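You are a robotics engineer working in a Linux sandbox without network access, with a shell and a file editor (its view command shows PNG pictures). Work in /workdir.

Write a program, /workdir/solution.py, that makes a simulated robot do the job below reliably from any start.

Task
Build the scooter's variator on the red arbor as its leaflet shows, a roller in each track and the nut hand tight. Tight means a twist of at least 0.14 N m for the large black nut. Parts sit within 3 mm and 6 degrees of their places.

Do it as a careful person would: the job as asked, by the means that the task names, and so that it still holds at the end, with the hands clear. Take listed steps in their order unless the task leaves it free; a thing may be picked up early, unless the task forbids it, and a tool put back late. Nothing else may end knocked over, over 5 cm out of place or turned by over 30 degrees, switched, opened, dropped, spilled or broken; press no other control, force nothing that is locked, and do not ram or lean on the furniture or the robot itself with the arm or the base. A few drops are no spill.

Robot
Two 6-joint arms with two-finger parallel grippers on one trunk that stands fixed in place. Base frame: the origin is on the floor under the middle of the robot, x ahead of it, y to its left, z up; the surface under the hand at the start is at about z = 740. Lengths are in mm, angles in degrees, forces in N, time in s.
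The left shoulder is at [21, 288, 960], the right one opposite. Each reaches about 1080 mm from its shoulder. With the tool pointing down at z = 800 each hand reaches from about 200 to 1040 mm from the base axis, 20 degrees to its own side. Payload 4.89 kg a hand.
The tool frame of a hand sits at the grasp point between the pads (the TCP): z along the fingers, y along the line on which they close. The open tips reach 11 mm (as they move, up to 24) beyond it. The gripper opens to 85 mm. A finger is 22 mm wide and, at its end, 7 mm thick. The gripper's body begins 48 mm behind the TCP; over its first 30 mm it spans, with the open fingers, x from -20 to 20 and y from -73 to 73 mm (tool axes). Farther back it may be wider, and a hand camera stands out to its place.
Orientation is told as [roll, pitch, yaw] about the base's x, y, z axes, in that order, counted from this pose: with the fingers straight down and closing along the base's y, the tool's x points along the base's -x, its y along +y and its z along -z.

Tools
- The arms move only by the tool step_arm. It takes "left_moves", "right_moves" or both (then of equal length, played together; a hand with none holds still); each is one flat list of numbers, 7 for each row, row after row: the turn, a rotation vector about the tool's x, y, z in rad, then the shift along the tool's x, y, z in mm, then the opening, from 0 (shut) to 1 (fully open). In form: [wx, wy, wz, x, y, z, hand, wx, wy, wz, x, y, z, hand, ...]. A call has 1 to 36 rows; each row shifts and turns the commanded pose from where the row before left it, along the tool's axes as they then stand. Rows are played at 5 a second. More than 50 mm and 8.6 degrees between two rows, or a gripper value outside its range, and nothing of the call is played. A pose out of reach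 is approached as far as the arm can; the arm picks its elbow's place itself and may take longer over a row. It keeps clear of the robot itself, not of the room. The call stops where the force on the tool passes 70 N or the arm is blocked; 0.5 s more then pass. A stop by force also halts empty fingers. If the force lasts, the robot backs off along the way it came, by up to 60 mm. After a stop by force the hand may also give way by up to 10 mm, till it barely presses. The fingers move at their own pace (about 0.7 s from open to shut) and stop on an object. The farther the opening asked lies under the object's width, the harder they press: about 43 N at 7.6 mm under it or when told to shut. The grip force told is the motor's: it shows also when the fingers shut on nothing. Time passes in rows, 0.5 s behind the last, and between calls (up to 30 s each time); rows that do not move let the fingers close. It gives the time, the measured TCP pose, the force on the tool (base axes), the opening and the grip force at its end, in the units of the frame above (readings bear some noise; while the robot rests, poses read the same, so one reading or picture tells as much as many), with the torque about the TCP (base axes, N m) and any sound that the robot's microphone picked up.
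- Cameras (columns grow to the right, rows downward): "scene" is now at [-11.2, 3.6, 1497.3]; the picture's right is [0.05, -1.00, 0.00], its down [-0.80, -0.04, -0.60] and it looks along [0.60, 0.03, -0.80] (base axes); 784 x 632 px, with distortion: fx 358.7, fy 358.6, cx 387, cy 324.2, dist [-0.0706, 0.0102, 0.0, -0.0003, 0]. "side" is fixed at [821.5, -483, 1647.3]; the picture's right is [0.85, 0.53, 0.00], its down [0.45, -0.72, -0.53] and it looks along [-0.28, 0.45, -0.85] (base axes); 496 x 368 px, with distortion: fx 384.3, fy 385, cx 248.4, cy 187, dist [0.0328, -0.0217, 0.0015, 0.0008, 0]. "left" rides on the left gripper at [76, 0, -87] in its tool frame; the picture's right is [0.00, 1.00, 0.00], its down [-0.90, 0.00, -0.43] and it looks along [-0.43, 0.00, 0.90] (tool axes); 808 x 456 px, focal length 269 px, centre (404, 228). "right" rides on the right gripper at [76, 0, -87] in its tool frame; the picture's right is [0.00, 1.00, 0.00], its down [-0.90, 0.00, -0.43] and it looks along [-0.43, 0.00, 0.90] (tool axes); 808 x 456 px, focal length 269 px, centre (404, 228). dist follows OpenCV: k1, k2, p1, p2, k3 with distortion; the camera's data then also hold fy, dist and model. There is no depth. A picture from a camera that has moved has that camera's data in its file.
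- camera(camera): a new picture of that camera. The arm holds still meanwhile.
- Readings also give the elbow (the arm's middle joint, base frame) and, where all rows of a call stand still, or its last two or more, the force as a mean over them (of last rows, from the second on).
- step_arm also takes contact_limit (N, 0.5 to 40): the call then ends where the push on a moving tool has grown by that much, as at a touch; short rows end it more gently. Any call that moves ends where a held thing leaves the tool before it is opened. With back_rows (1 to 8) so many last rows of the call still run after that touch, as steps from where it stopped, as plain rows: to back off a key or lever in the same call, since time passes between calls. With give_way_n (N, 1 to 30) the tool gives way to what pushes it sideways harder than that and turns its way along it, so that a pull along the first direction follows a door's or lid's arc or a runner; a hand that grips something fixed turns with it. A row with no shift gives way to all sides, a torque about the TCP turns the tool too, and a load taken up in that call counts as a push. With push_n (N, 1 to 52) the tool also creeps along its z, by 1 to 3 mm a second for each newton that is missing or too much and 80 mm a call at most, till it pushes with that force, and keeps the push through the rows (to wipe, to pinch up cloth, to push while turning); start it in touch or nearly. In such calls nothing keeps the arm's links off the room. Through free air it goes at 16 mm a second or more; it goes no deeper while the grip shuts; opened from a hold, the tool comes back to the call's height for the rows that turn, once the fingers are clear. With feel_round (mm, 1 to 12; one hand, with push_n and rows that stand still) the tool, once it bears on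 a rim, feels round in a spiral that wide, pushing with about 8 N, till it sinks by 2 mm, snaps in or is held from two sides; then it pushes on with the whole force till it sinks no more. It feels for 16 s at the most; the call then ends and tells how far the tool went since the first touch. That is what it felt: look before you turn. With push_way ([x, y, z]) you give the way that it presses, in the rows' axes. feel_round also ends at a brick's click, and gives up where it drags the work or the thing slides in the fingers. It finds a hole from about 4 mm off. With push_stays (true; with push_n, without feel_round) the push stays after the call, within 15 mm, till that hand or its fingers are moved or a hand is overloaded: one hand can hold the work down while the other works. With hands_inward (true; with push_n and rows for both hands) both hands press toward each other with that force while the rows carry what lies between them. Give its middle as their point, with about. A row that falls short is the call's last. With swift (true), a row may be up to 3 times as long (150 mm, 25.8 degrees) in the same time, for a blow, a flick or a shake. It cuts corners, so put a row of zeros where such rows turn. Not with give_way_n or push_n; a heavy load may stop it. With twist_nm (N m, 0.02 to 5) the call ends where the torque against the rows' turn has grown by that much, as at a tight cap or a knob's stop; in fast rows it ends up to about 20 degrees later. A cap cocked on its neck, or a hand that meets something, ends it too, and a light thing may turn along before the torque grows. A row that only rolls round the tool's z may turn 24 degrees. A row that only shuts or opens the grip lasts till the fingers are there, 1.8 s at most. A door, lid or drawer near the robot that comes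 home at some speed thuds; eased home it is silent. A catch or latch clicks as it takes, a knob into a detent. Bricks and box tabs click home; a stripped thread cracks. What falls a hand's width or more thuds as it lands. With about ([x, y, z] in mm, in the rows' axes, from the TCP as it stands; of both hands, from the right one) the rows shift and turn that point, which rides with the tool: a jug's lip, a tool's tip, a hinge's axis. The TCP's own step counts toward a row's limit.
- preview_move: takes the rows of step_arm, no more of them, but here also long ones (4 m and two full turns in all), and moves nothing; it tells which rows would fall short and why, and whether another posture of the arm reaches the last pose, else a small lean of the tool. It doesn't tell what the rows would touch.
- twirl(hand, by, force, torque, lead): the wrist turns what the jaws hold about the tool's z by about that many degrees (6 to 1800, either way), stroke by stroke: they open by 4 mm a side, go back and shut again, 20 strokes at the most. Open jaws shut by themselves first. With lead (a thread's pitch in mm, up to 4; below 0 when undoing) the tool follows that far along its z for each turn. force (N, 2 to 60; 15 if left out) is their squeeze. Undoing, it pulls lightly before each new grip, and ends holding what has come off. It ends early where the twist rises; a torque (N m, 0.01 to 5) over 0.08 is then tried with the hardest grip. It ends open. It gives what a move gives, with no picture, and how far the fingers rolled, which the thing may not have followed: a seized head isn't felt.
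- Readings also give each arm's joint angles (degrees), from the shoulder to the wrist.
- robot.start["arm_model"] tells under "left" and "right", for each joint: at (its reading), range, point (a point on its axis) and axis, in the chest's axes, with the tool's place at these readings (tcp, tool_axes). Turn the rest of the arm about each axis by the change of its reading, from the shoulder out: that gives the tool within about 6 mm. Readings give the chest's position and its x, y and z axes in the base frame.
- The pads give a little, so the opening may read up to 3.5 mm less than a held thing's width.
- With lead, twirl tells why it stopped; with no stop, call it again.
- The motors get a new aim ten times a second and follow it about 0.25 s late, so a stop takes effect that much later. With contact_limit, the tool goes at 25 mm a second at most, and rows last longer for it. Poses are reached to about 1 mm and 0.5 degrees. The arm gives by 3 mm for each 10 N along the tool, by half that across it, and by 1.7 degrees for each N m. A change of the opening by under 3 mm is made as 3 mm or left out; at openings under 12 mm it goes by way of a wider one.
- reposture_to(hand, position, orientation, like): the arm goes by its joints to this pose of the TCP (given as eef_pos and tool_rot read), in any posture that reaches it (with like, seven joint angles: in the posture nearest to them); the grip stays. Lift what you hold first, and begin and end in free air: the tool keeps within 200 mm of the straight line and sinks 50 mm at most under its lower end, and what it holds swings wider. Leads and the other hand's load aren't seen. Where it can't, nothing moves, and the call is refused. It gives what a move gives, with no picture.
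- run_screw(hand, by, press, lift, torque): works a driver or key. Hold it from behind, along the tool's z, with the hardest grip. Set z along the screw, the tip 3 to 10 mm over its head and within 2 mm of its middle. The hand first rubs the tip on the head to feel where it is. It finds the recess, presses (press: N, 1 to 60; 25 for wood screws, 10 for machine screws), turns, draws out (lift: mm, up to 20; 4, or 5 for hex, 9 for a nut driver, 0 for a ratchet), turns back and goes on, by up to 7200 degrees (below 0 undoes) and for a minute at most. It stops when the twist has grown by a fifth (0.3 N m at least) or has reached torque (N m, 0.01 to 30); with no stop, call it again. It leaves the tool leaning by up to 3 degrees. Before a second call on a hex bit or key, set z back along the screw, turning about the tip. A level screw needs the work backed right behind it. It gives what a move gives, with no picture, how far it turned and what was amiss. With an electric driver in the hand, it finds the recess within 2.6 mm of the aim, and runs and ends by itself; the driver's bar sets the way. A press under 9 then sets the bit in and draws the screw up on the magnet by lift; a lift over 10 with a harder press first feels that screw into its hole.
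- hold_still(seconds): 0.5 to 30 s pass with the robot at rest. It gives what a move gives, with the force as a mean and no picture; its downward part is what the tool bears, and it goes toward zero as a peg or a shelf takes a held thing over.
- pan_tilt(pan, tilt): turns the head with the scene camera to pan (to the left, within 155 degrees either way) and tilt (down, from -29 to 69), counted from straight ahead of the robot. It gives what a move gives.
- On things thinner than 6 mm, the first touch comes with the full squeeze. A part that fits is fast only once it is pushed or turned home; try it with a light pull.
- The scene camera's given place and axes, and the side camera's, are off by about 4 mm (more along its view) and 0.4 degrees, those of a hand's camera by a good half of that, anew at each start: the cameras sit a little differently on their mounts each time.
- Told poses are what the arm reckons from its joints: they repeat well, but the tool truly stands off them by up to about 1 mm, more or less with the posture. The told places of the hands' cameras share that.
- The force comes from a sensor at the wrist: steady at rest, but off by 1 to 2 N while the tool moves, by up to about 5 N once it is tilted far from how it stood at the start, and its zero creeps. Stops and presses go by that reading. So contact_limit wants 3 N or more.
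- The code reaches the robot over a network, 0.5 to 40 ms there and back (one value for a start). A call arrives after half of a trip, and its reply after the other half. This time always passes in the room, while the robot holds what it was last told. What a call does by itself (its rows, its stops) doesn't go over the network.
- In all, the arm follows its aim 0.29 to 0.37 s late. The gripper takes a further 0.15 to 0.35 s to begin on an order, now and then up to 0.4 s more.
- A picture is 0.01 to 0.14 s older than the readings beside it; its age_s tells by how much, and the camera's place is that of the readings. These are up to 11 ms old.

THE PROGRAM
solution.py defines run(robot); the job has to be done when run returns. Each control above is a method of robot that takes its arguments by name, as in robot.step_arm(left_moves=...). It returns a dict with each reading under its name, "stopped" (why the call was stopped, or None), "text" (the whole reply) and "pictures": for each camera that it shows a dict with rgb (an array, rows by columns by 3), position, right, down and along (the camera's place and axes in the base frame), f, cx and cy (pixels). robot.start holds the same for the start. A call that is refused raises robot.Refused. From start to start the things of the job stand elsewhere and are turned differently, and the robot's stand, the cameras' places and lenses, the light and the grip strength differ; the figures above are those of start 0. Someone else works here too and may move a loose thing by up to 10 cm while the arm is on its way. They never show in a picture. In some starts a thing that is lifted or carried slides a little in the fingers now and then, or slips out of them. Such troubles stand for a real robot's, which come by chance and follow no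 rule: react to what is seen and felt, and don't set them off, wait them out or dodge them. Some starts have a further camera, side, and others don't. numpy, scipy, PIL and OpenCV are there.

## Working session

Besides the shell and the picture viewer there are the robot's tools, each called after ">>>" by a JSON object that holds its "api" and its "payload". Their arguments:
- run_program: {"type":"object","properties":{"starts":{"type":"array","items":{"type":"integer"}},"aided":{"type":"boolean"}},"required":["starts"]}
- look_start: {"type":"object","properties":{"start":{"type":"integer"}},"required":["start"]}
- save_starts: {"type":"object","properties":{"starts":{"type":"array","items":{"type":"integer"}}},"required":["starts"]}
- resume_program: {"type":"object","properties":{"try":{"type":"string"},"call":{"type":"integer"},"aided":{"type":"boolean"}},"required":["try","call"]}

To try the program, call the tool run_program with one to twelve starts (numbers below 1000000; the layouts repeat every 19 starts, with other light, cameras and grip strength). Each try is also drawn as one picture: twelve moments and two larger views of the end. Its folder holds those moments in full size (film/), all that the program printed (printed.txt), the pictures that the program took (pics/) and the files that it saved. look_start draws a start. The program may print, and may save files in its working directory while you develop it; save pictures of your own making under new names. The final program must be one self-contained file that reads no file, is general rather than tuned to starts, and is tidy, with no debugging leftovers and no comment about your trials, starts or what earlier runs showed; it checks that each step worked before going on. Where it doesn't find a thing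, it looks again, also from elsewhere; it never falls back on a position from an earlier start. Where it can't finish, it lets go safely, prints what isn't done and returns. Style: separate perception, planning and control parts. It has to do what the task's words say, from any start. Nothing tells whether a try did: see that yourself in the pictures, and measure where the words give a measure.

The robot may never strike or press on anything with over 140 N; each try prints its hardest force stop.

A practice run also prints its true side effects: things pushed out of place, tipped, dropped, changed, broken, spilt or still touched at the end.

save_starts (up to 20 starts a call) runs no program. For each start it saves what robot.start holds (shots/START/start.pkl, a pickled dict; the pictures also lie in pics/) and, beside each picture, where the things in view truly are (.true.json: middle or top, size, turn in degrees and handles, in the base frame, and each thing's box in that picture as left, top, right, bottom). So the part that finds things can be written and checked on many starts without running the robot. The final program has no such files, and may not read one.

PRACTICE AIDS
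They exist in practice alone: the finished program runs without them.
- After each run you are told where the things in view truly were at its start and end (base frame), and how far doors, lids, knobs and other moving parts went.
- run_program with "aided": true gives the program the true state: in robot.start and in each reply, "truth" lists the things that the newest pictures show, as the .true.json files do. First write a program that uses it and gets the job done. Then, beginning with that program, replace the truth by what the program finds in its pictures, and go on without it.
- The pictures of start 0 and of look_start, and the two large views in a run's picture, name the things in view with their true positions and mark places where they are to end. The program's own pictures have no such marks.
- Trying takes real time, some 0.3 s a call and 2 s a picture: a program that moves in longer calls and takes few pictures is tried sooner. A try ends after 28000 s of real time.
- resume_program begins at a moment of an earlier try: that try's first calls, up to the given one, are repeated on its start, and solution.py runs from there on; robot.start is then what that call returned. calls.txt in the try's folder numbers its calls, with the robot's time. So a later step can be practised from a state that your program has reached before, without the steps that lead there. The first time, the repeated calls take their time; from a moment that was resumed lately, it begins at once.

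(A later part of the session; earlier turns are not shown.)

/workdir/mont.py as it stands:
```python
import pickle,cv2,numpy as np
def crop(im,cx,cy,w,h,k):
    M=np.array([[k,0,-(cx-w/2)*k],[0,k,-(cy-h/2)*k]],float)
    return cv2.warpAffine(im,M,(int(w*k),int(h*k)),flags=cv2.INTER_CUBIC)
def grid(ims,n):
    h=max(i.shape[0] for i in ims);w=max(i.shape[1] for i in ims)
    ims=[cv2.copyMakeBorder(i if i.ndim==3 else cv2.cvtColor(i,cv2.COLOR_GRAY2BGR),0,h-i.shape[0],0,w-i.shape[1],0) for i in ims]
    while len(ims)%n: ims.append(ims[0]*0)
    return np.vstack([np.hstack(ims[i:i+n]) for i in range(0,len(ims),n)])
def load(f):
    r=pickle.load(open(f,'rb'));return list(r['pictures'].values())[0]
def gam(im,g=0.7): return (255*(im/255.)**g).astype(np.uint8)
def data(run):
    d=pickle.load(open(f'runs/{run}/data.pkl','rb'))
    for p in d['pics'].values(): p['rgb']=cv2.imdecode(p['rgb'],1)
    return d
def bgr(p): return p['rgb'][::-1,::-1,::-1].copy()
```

```bash
cd /workdir && cat src/g_job.py
```

```text
# =============================================================================
# Control: the job
# =============================================================================

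SURVEY_HEIGHT = TABLE + 300
SURVEY_ROWS = {"left": (150, 380), "right": (-100, -320)}
ARBOR_ROOM = 125


class Job:
    """Finds the parts and puts them on the arbor, checking each step."""

    def __init__(self, robot):
        self.hands = {side: Hand(robot, side) for side in SIDES}
        self.hand = self.hands["right"]
        self.survey = self.stack = self.board = None
        self.clutter = np.zeros(MAP_SIZE, np.float32)
        self.surveys = 0
        self.loose = []            # the parts that lie about
        self.dead_ends = []        # places where a close look found nothing
        self.blocked = []          # grasps that met something or did not hold
        self.last_place = None     # where a missing part was last
        self.unchecked = False     # whether the stack may have changed since it was last looked at
        self.tight = False

    # ---- what is known

    @property
    def things(self):
        return [*self.stack.things, self.board, *self.loose]

    def terrain(self, without=None):
        return Terrain([thing for thing in self.things if thing and thing is not without], self.clutter)

    def missing(self, shapes=LEAFLET):
        return [shape for shape in shapes
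                if sum(thing.shape is shape for thing in self.loose + self.stack.things) < LEAFLET[shape].count]

    # ---- getting about

    def travel(self, goal, opening=None, without=None):
        hand = self.hand
        width = max(hand.width, opening or 0)
        way = route(hand.arm, self.terrain(without), hand.aim, goal, width, hand.hold)
        if opening is not None and hand.aim[2] < way[0][2] - 1:
            hand.follow(way[:1])
            way = way[1:]
        hand.opening = hand.opening if opening is None else opening
        hand.follow(way)

    def park(self):
        hand = self.hand
        rest = make_pose([430, 520 * hand.arm.outward, TABLE + 360])
        if apart(hand.aim, rest) > 5:
            if self.stack:
                self.travel(rest)
            else:
                hand.move(at_height(hand.aim, max(hand.aim[2], SURVEY_HEIGHT)))
                hand.move(rest, 42)

    def use(self, side):
        """Makes a hand the working one, with the other out of its way."""
        if side != self.hand.side:
            self.park()
            self.hand = self.hands[side]
        return self.hand

    def look_round(self, point, count=2, without=None):
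        """Close pictures of a point from several sides, by the hand that is nearer."""
        if self.hand.arm.outward * point[1] < -130:
            self.use("left" if point[1] > 0 else "right")
        views = []
        for pose in viewpoints(self.hand.arm, self.terrain(), point, self.hand.aim, count):
            self.travel(pose, opening=85)
            views.append(self.hand.look())
        return views

    # ---- finding things

    def survey_table(self):
        """Pictures of the whole table from high above, each time from somewhat other places."""
        dx, dy, yaw = [(0, 0, 0), (-70, 60, 20), (-35, -70, -20), (-100, 0, 0)][self.surveys % 4]
        views = []
        for side in sorted(SIDES, key=lambda s: s != self.hand.side):
            hand, own = self.use(side), []
            for k, y in enumerate(SURVEY_ROWS[side][::-1]):
                for x in (480, 660, 840)[::1 - 2 * k]:
                    pose = make_pose([x + dx, y + dy, SURVEY_HEIGHT], yaw)
                    if self.stack and not own:
                        self.travel(pose, opening=85)
                    hand.opening = 85
                    hand.move(pose, 42)
                    own.append(hand.look())
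            if not self.stack:
                hand.mount = mount_from_pads(own[:3])
                for view in own:
                    view.remount(hand.mount)
            views.append((hand, own))
        self.survey = Survey([view for _, own in views for view in own])
        self.surveys += 1
        for hand, own in views:
            hand.wood_hue = float(np.median([view.wood_hue for view in own]))

    def find_fixtures(self):
        """Finds the arbor and the roller board, and measures the arbor and the camera of each hand."""
        for _ in range(4):
            self.survey_table()
            arbor = self.survey.arbor()
            self.board = arbor and self.survey.board(arbor)
            if self.board:
                break
        else:
            raise GiveUp("the arbor or the roller board was not found")
        self.stack = Stack({side: arbor for side in SIDES})
        self.last_place = arbor.place
        self.add_large_parts()
        for side in sorted(SIDES, key=lambda s: s != self.hand.side):
            hand, views = self.use(side), []
            for yaw in (-110, 0, 110):
                self.travel(hand.arm.unwound([make_pose(arbor.point(0, 0, ARBOR.height + 26), yaw)])[0], opening=85)
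                views.append(hand.look())
            rough = located(ARBOR, views, arbor.place, TABLE, 8)
            hand.mount, self.stack.arbors[side] = mount_and_arbor(views, hand.mount, rough)
        if apart(*(arbor.place for arbor in self.stack.arbors.values())) > 3:
            raise GiveUp("the two hands do not agree on where the arbor is")

    def add_large_parts(self):
        self.loose += self.survey.large_parts(self.missing(LARGE), self.things)
        self.clutter = self.survey.clutter(self.things)

    def examine(self, place, shapes, without=None):
        """Looks closely at a place for one of the shapes."""
        levels = self.terrain(without).levels(place)
        views = self.look_round(np.array([place[0], place[1], max(levels) + 8]))
        covers = [thing for thing in self.things
                  if thing is not without and thing.shape is not BOARD and apart(thing.place, place) < 130]
        return recognised(shapes, views, place, levels, covers) if views else None

    def add_small_parts(self):
        """Looks at the survey's spots, the most promising first, till no small part is missing."""
        pegs = [self.board.point(*peg) for peg in PEGS]
        spots = [spot for spot in self.survey.small_spots(self.things) if all(apart(spot.place, p) > 20 for p in pegs)]
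        spots += [Spot(peg[:2], np.array(HUES[WASHER]), 4.0) for peg in pegs]
        vain = 0
        while vain < 8:
            wanted = self.missing(HUES)
            spots = [spot for spot in spots if any(spot.hue_gap(shape) < 0.7 for shape in wanted)
                     and all(apart(spot.place, thing.place) > 14 for thing in self.loose)]
            if not spots:
                break
            spot = max(spots, key=lambda s: (
                s.merit - 2.5 * min(s.hue_gap(shape) for shape in wanted) - apart(s.place, self.last_place) / 500
                - apart(s.place, self.hand.aim) / 1000 - 1.5 * sum(apart(s.place, p) < 10 for p in self.dead_ends)))
            spots.remove(spot)
            on_peg = any(apart(spot.place, peg) < 1 for peg in pegs)
            shapes = (SHIM, WASHER) if on_peg else [shape for shape in HUES if spot.hue_gap(shape) < 0.7]
            thing = self.examine(spot.place, shapes)
            if thing and thing.shape in wanted and all(apart(thing.place, t.place) > 10 for t in self.loose):
                self.loose.append(thing)
            else:
                self.dead_ends.append(spot.place)
                vain += 1
        self.clutter = self.survey.clutter(self.things)

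    def search(self):
        self.survey_table()
        self.add_large_parts()
        self.add_small_parts()

    def inspected(self, thing):
        """Measures a loose part anew."""
        found = self.examine(thing.place, [thing.shape], without=thing)
        self.loose.remove(thing)
        if found is None:
            self.last_place = thing.place
            raise Setback(f"the {thing.shape.name} is not where it was")
        self.loose.append(found)
        return found

    # ---- taking and putting down

    def untried(self, grasps):
        """The grasps unlike any that has failed, those of the working hand being preferred."""
        def fresh(g):
            return all(apart(g.pose, b.pose) > 6 or np.abs(wrap(g.pose[3:] - b.pose[3:])).max() > 15 for b in self.blocked)
        return sorted(filter(fresh, grasps), key=lambda g: g.cost + 0.7 * (g.side != self.hand.side))

    def pick(self, grasp):
        hand, thing = self.use(grasp.side), grasp.thing
        self.travel(shifted(grasp.pose, 42 * UP), opening=grasp.opening)
        covers = [t for t in self.things if t is not thing and t.shape is not BOARD and apart(t.place, thing.place) < 130]
        now = refined(thing, [hand.look()], [0.7, 0.7, 0.1, 0.1, 0.1, 1], covers=covers, reaches=(2, 1.5))
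        if now.support < 0.3:
            self.blocked.append(grasp)
            raise Setback(f"the {thing.shape.name} is not to be seen under the hand")
        goal = shifted(grasp.pose, now.place - thing.place)
        hand.line_up(at_height(goal, hand.aim[2]))
        short = hand.feel_down(goal[2])
        if short < 2.5:
            hand.set_fingers(grasp.width - grasp.squeeze)
        hand.held_width = hand.width
        if short >= 2.5 or abs(hand.width - grasp.width) > min(3.5, grasp.squeeze - 1.5):
            hand.set_fingers(grasp.opening)
            hand.rise(40)
            self.blocked.append(grasp)
            raise Setback(f"the fingers did not get hold of the {thing.shape.name}")
        view = hand.look()
        hand.hold = in_fingers(now, view).seen_from(view.pose)
        self.loose.remove(thing)
        self.last_place = thing.place
        hand.rise(thing.shape.height if thing.foot > TABLE + 30 else 20)

    def check_hold(self):
        """Looks at the carried part; tells how far it has slid in the fingers."""
        hand = self.hand
        view, before = hand.look(), hand.hold
        hand.hold = still_in_fingers(hand.held, view).seen_from(view.pose)
        swing = Rotation.from_matrix(hand.hold.axes @ before.axes.T).magnitude()
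        return float(np.linalg.norm(hand.hold.place - before.place)), np.degrees(swing)

    def put_down(self, flip=0.0):
        """Sets the held part on a free place of the table."""
        hand = self.hand
        attitude = flipped(hand.held, hand.pose[3], flip)
        places = free_places(self.survey, self.things, hand.aim)
        goal = table_pose(hand.arm, self.terrain(), places, hand.hold, attitude, hand.held_width)
        if goal is None:
            raise GiveUp(f"there is no room to put the {hand.hold.shape.name} down")
        self.last_place = goal
        self.travel(shifted(goal, 22 * UP))
        hand.feel_down(goal[2] - 3, step=2.0, limit=3.5)
        self.loose.append(hand.held)
        hand.let_go(14)
        hand.rise(35)
        return self.loose[-1]

    def move_aside(self, thing):
        """Brings a small part, just measured, to a free place and, if it can, upright."""
        arms = [hand.arm for hand in self.hands.values()]
        grasps = self.untried(moving_grasps(thing, arms, self.terrain(thing)))
        if not grasps:
            self.blocked.clear()
            raise Setback(f"there is no way to take the {thing.shape.name}")
        self.pick(grasps[0])
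        return self.put_down(grasps[0].flip)

    def small_parts_near(self, place, within, without=None):
        near = [t for t in self.loose if t.shape not in LARGE and t is not without and apart(t.place, place) < within]
        return sorted(near, key=lambda t: apart(t.place, place))

    def clear_arbor(self):
        """Takes away the small parts that the pulley face would cover or put out of reach."""
        while near := [t for t in self.small_parts_near(self.stack.arbor.place, ARBOR_ROOM)
                       if t.shape in (SLIDE, SLEEVE, NUT) or apart(t.place, self.stack.arbor.place) < 90]:
            self.move_aside(self.inspected(near[-1]))

    def take(self, shape):
        """Picks up a part so that it can go on the arbor, first making room or setting it upright."""
        for _ in range(3):
            if any(thing.shape is shape for thing in self.loose):
                break
            self.search()
        else:
            raise GiveUp(f"no {shape.name} was found")
        thing = min((t for t in self.loose if t.shape is shape), key=lambda t: apart(t.place, self.stack.arbor.place))
        arms = {side: hand.arm for side, hand in self.hands.items()}
        for _ in range(6):
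            thing = self.inspected(thing)
            on_top = self.small_parts_near(thing.place, shape.radius) if shape in LARGE else []
            grasp = next((g for g in self.untried(mounting_grasps(thing, arms.values(), self.terrain(thing)))
                          if seat_pose(arms[g.side], thing.seen_from(g.pose), self.stack.free_seats(shape, g.side))), None)
            if on_top:
                self.move_aside(self.inspected(on_top[0]))
            elif grasp and (grasp.cost < 6 or shape in LARGE):
                return self.pick(grasp)
            elif shape in LARGE:
                self.blocked.clear()
                raise Setback(f"there is no way to take the {shape.name}")
            else:
                thing = self.move_aside(thing)
        raise Setback(f"the {shape.name} could not be set ready")

    # ---- building

    def over_seat(self):
        """The pose at which the held part is let go, and the one over it from which it is lowered."""
        hand = self.hand
        shape, tip = hand.hold.shape, self.stack.arbors[hand.side].point(0, 0, ARBOR.height)
        found = seat_pose(hand.arm, hand.hold, self.stack.free_seats(shape, hand.side))
        if found is None:
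            raise Setback(f"the {shape.name} cannot be brought to its seat as it is held")
        goal, seat = found
        above = 24 if shape in (ROLLER, SLIDE) else tip[2] + 8 - seat.foot
        return (at_height(goal, max(goal[2] + LEAFLET[shape].drop, tip[2] - 46)), shifted(goal, above * UP))

    def lower_in(self, goal):
        """Feels the held part down to its depth, trying round about wherever it catches."""
        hand = self.hand
        step, centre, least, nudges = LEAFLET[hand.hold.shape], goal, np.inf, []
        gentle = hand.hold.shape in (ROLLER, SLIDE, PLATE, NUT)
        while (short := hand.feel_down(goal[2], step=2.0 if gentle else 3.5)) > step.enough:
            if short < least - 4:
                centre, least, nudges = hand.aim, short, list(step.nudges)
            if not nudges:
                raise Setback(f"the {hand.hold.shape.name} does not go in")
            x, y, yaw = nudges.pop(0)
            hand.rise(4)
            aside = shifted(at_height(centre, hand.aim[2]), tool_axes(centre) @ [x, y, 0])
            hand.move(aside + [0, 0, 0, yaw, 0, 0])

    def screw_nut_on(self):
        for _ in range(4):
            if self.hand.twirl(900, force=20, torque=HAND_TIGHT, lead=THREAD_PITCH):
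                self.tight = True
                return

    def put_in(self):
        """Brings the held part to its seat and lets it go there."""
        hand = self.hand
        shape, self.unchecked = hand.hold.shape, True
        self.last_place = self.stack.arbor.place
        self.travel(self.over_seat()[1])
        slid, swung = self.check_hold()
        if slid > 4 or swung > 6:
            raise Setback(f"the {shape.name} has slid in the fingers")
        goal, above = self.over_seat()
        hand.line_up(above)
        try:
            self.lower_in(goal)
            if shape is NUT:
                self.screw_nut_on()
            else:
                hand.let_go(5.5 if shape is ROLLER else 8 if shape is SLIDE else 11)
        finally:
            hand.move(at_height(hand.aim, above[2] + 5), 12)

    def check_stack(self, shape):
        """Looks which seats of a kind of part are taken."""
        views = self.look_round(self.stack.arbor.point(0, 0, LEAFLET[shape].foot + 10))
        astray = read_stack(self.stack, shape, views, self.hand.side)
        self.loose += [thing for thing in astray if all(apart(thing.place, t.place) > 10 for t in self.loose)]
        self.unchecked = False

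    def do_step(self, shape):
        """Puts all parts of one kind on the arbor; after a setback it looks again and goes on from there."""
        setbacks = 0
        while True:
            try:
                if self.hand.hold:
                    self.put_down()
                if self.unchecked:
                    self.check_stack(shape)
                if len(self.stack.parts[shape]) == LEAFLET[shape].count:
                    return
                if shape is FACE:
                    self.clear_arbor()
                self.take(shape)
                self.put_in()
            except Setback as why:
                setbacks += 1
                if setbacks > 7 + LEAFLET[shape].count:
                    raise GiveUp(str(why)) from why

    def build(self):
        self.park()
        self.hand = self.hands["left"]
        self.find_fixtures()
        self.add_small_parts()
        if self.missing():
            self.search()
        for shape in LEAFLET:
            self.do_step(shape)

    def finish(self):
        """Puts down what is still held, and takes the hands away."""
        for action in (lambda: self.hand.hold and self.put_down(), self.park):
            try:
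                action()
            except (Setback, GiveUp) as why:
                print("While clearing up:", why)

    def undone(self):
        left = [shape.name for shape, step in LEAFLET.items()
                if not self.stack or len(self.stack.parts[shape]) < step.count]
        return left + ([] if self.tight else ["tightening the nut"])


def run(robot):
    job = Job(robot)
    try:
        job.build()
    except (GiveUp, Setback, robot.Refused) as why:
        print("Stopped:", why)
    job.finish()
    print("Not done: " + ", ".join(job.undone()) if job.undone() else "The variator is built and its nut is hand tight.")
```

```bash
cd /workdir && cat dev_tail.py rl.py dev.py ed.py; ls runs runs/019*
```

```text
# ---- development only
import pickle, time, traceback, sys
np.set_printoptions(suppress=True,legacy='1.25',linewidth=200)
SPENT={};CALLS=[];LOG=[];TRACE=[];TRUTH={}
def note(*a): TRACE.append('#%d '%len(LOG)+' '.join(str(x) for x in a))
class Recorder:
    def __init__(s,robot): s.robot=robot;s.start=robot.start;s.Refused=robot.Refused
    def __getattr__(s,name):
        def call(**kw):
            t0=time.time();r=getattr(s.robot,name)(**kw);SPENT[name]=SPENT.get(name,0)+time.time()-t0
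            q={k:v for k,v in r.items() if k not in('text','pictures','arm_model')}
            if name=='camera': q['pictures']={k:{**p,'rgb':None} for k,p in r['pictures'].items()};TRUTH['now']=r.get('truth') or []
            else: q.pop('truth',None)
            LOG.append((name,kw,q))
            if r.get('stopped') and 'as much as was asked' not in r['stopped']: note('  STOP',r['stopped'][:110])
            return r
        return call
def show(x,truth=True):
    if isinstance(x,Thing):
        t=min(TRUTH.get('now') or [None],key=lambda t:t and np.linalg.norm(t['centre']-x.place))
        tt=''
        if truth and t and np.linalg.norm(t['centre']-x.place)<25: tt=' ~%s%s y%d t%d'%(t['name'][-9:],(x.place-t['centre']).round(1).tolist(),t['yaw'],t['tilt'])
        return '<%s %s y%.1f l%.1f s%.2f%s>'%(x.shape.name.split()[-1],x.place.round(1).tolist(),x.yaw,x.lean,x.support,tt)
    if isinstance(x,Grasp): return '{%s %s w%.0f/%.0f c%.1f f%d}'%(x.side[0],x.pose.round(1).tolist()[:5],x.width,x.opening,x.cost,x.flip)
    if isinstance(x,Shape): return x.name.split()[-1]
    if isinstance(x,np.ndarray): return str(x.round(1).tolist())
    if isinstance(x,(list,tuple)): return '['+' '.join(show(y) for y in x)+']'
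    if isinstance(x,float): return '%.1f'%x
    if isinstance(x,(View,Job,Hand,Stack)): return ''
    return str(x)
def traced(owner,name,args=True,extra=None):
    f=owner[name] if isinstance(owner,dict) else getattr(owner,name)
    def g(*a,**k):
        if args=='before': note(name,show(a[1:]))
        r=f(*a,**k)
        if args!='before': note(' ',name,show(a[1:2]) if args else '','->',show(r),extra(r,*a) if extra else '')
        return r
    if isinstance(owner,dict): owner[name]=g
    else: setattr(owner,name,g)
G=globals()
for n in('do_step','pick','put_down','survey_table'): traced(Job,n,'before')
traced(Job,'examine');traced(Job,'check_hold',False,lambda r,j:show(j.hand.held))
traced(Job,'find_fixtures',False,lambda r,j:show([*j.stack.arbors.values(),j.board,*j.loose])+show([h.mount for h in j.hands.values()]))
traced(Hand,'feel_down',True,lambda r,h,*a:'%s F%s w%.1f'%(show(h.pose),h.reply[h.side+'_force'],h.width))
traced(Hand,'twirl',True,lambda r,h,*a:'%s %s'%(show(h.pose),h.reply.get('fingers rolled')))
traced(G,'in_fingers',False,lambda r,t,v:'w%.1f in tool %s'%(v.width,show(r.seen_from(v.pose).place)))
traced(G,'read_stack',False,lambda r,st,shape,vs,side:show(st.parts[shape]+(st.parts[CUP] if shape is ROLLER else st.parts[PLATE] if shape is SLIDE else [])))
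_look=Hand.look
def look(s):
    v=_look(s);v.tag=(len(LOG),s.side,v.pose,v.width);v.hand=s;return v
Hand.look=look
def plain(x):
    if isinstance(x,View): return ('#view',*x.tag,x.hand.mount,x.hand.wood_hue)
    if isinstance(x,Thing): return ('#thing',x.shape.name,x.place,x.axes,x.support,x.evidence)
    if isinstance(x,Shape): return ('#shape',x.name)
    if isinstance(x,Stack): return ('#stack',plain(list(x.arbors.values())),plain(x.things[1:]))
    if isinstance(x,Survey): return None
    if isinstance(x,(list,tuple)): return [plain(y) for y in x]
    return x
def kept(name):
    f=G[name]
    def g(*a,**k):
        p=plain(a);r=f(*a,**k);CALLS.append((len(LOG),name,p,{n:plain(v) for n,v in k.items()},plain(r)));return r
    G[name]=g
for n in('recognised','in_fingers','still_in_fingers','read_stack'): kept(n)
_sv=Survey.__init__
def _svi(s,views): _sv(s,views);CALLS.append((len(LOG),'Survey',[plain(views)],{},None))
Survey.__init__=_svi
_init=Setback.__init__
def _noted(s,*a): note('SETBACK',*a);_init(s,*a)
Setback.__init__=_noted
_run=run
def run(robot):
    t0=time.time();c0=time.process_time()
    try: _run(Recorder(robot))
    except Exception: print(traceback.format_exc()[-900:]);note(traceback.format_exc())
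    finally:
        open('trace.txt','w').write('\n'.join(TRACE)+'\n')
        pickle.dump(({k:v for k,v in robot.start.items() if k!='pictures'},LOG,CALLS),open('log.pkl','wb'))
        print('calls',len(LOG),'real %.0f cpu %.0f'%(time.time()-t0,time.process_time()-c0),{k[:3]:round(v) for k,v in SPENT.items()},'setbacks',[l.split('SETBACK')[1][:60] for l in TRACE if 'SETBACK' in l][:8])
# offline access to a recorded run:  R=Run('019_start1'); R.call(n) -> (name,args,kw,result); R.view(n)
from dev import *
import os
M=use()
SH={v.name:v for v in vars(M).values() if isinstance(v,M.Shape)}
class Run:
    def __init__(s,run):
        s.dir=glob.glob('runs/%s*'%run)[0] if not os.path.isdir('runs/'+run) else 'runs/'+run
        s.start,s.log,s.calls=pickle.load(open(s.dir+'/log.pkl','rb'));s.cache={}
    def truth(s,n):
        while s.log[n-1][0]!='camera': n-=1
        return s.log[n-1][2].get('truth') or []
    def rgb(s,n,side): return cv2.imread(glob.glob('%s/pics/%03d_%s.png'%(s.dir,n,side))[0])[...,::-1]
    def un(s,x):
        if isinstance(x,tuple) and x and isinstance(x[0],str):
            if x[0]=='#view':
                _,n,side,pose,w,mount,hue=x
                if n not in s.cache:
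                    if len(s.cache)>24: s.cache.clear()
                    p=dict(s.log[n-1][2]['pictures'][side]);p['rgb']=s.rgb(n,side);s.cache[n]=v=M.View(p,pose,w,mount,hue);v.n=n;v.side=side
                return s.cache[n]
            if x[0]=='#thing': return M.Thing(SH[x[1]],*x[2:])
            if x[0]=='#shape': return SH[x[1]]
            if x[0]=='#stack':
                st=M.Stack(dict(zip(M.SIDES,s.un(x[1]))))
                for t in s.un(x[2]): st.parts[t.shape].append(t)
                return st
        if isinstance(x,list): return [s.un(y) for y in x]
        return x
    def get(s,c): return c[1],s.un(c[2]),{k:s.un(v) for k,v in c[3].items()},s.un(c[4])
    def call(s,n,name=None): return s.get(min((c for c in s.calls if name in(None,c[1])),key=lambda c:abs(c[0]-n)))
    def each(s,name): 
        for c in s.calls:
            if c[1]==name: yield (c[0],*s.get(c)[1:])
def near_truth(R,n,p):
    t=min(R.truth(n) or [None],key=lambda t:t and np.linalg.norm(t['centre']-p));return t
import sys,glob,pickle,time
from mont import *
def use(*mods):
    src=''.join(open(f).read() for f in sorted(glob.glob('src/*.py')) if not mods or f[4] in mods)
    open('tmp/_all.py','w').write(src)
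    sys.path.insert(0,'tmp'); sys.modules.pop('_all',None)
    import _all
    sys._getframe(1).f_globals.update({k:v for k,v in vars(_all).items() if not k.startswith('__')})
    return _all
def draw(view,outlines,centre,w=120,h=None,k=4,text=None,g=0.7):
    h=h or w
    c=view.pixels(np.array(centre,float)) if len(centre)==3 else np.array(centre,float)
    im=gam(crop(view.rgb[...,::-1].astype(np.uint8).copy(),c[0],c[1],w,h,k),g)
    for o,col in zip(outlines,[(0,0,255),(0,255,0),(255,0,255),(255,255,0)]*9):
        for q in view.pixels(o[:,:3]):
            cv2.circle(im,tuple(((q-c+[w/2,h/2])*k*4).round().astype(int)),3,col,-1,cv2.LINE_AA,2)
    im=im[::-1,::-1].copy()
    if text: cv2.putText(im,text,(4,14),0,0.45,(0,255,255),1)
    return im
def views(run):
    d=data(run);V=sys.modules['_all'].View
    class D(dict):
        def __missing__(s,n):
            p=d['pics'][n];s[n]=V(p,p['pose'],p['width'],p.get('mount',np.zeros(6)));s[n].truth=p.get('truth');return s[n]
    r=D();r.names=list(d['pics']);r.d=d;return r
def state(f): return pickle.load(open('runs/'+f,'rb'))
def out(t,v,covers=()): return sys.modules['_all'].carried(t.outline(v,covers),t.axes,t.place)
def write(ims,n=3,f='a'): cv2.imwrite('tmp/%s.png'%f,grid(ims,n))
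class F:
    def __init__(s,k):
        import glob
        s.n=glob.glob('src/%s_*.py'%k)[0] if len(k)==1 else k
    @property
    def t(s): return open(s.n).read()
    def rep(s,a,b):
        t=s.t;assert t.count(a)==1,(t.count(a),a);open(s.n,'w').write(t.replace(a,b));return s
    def between(s,a,b,new):
        t=s.t;assert t.count(a)==1,(t.count(a),a);i=t.index(a);j=t.index(b,i+1) if b else len(t);open(s.n,'w').write(t[:i]+new+t[j:]);return s
A,B,C,D,E,H,G=(F(k) for k in 'abcdefg');T=F('dev_tail.py')
runs:
002_start0
003_start0
004_start0
005_start0
005_start14
005_start3
005_start8
006_start1
006_start13
006_start2
006_start5
006_start9
007_start0
008_start0
009_start0
010_start0
011_start0
012_start0
013_start0
014_start0
015_start0
016_start0
017_start0
018_start1
019_start0
019_start1
019_start13

runs/019_start0:
calls.txt
film.png
log.pkl
printed.txt
solution.py
trace.txt

runs/019_start1:
calls.txt
film.png
log.pkl
printed.txt
solution.py
trace.txt

runs/019_start13:
calls.txt
film.png
log.pkl
printed.txt
solution.py
trace.txt
```

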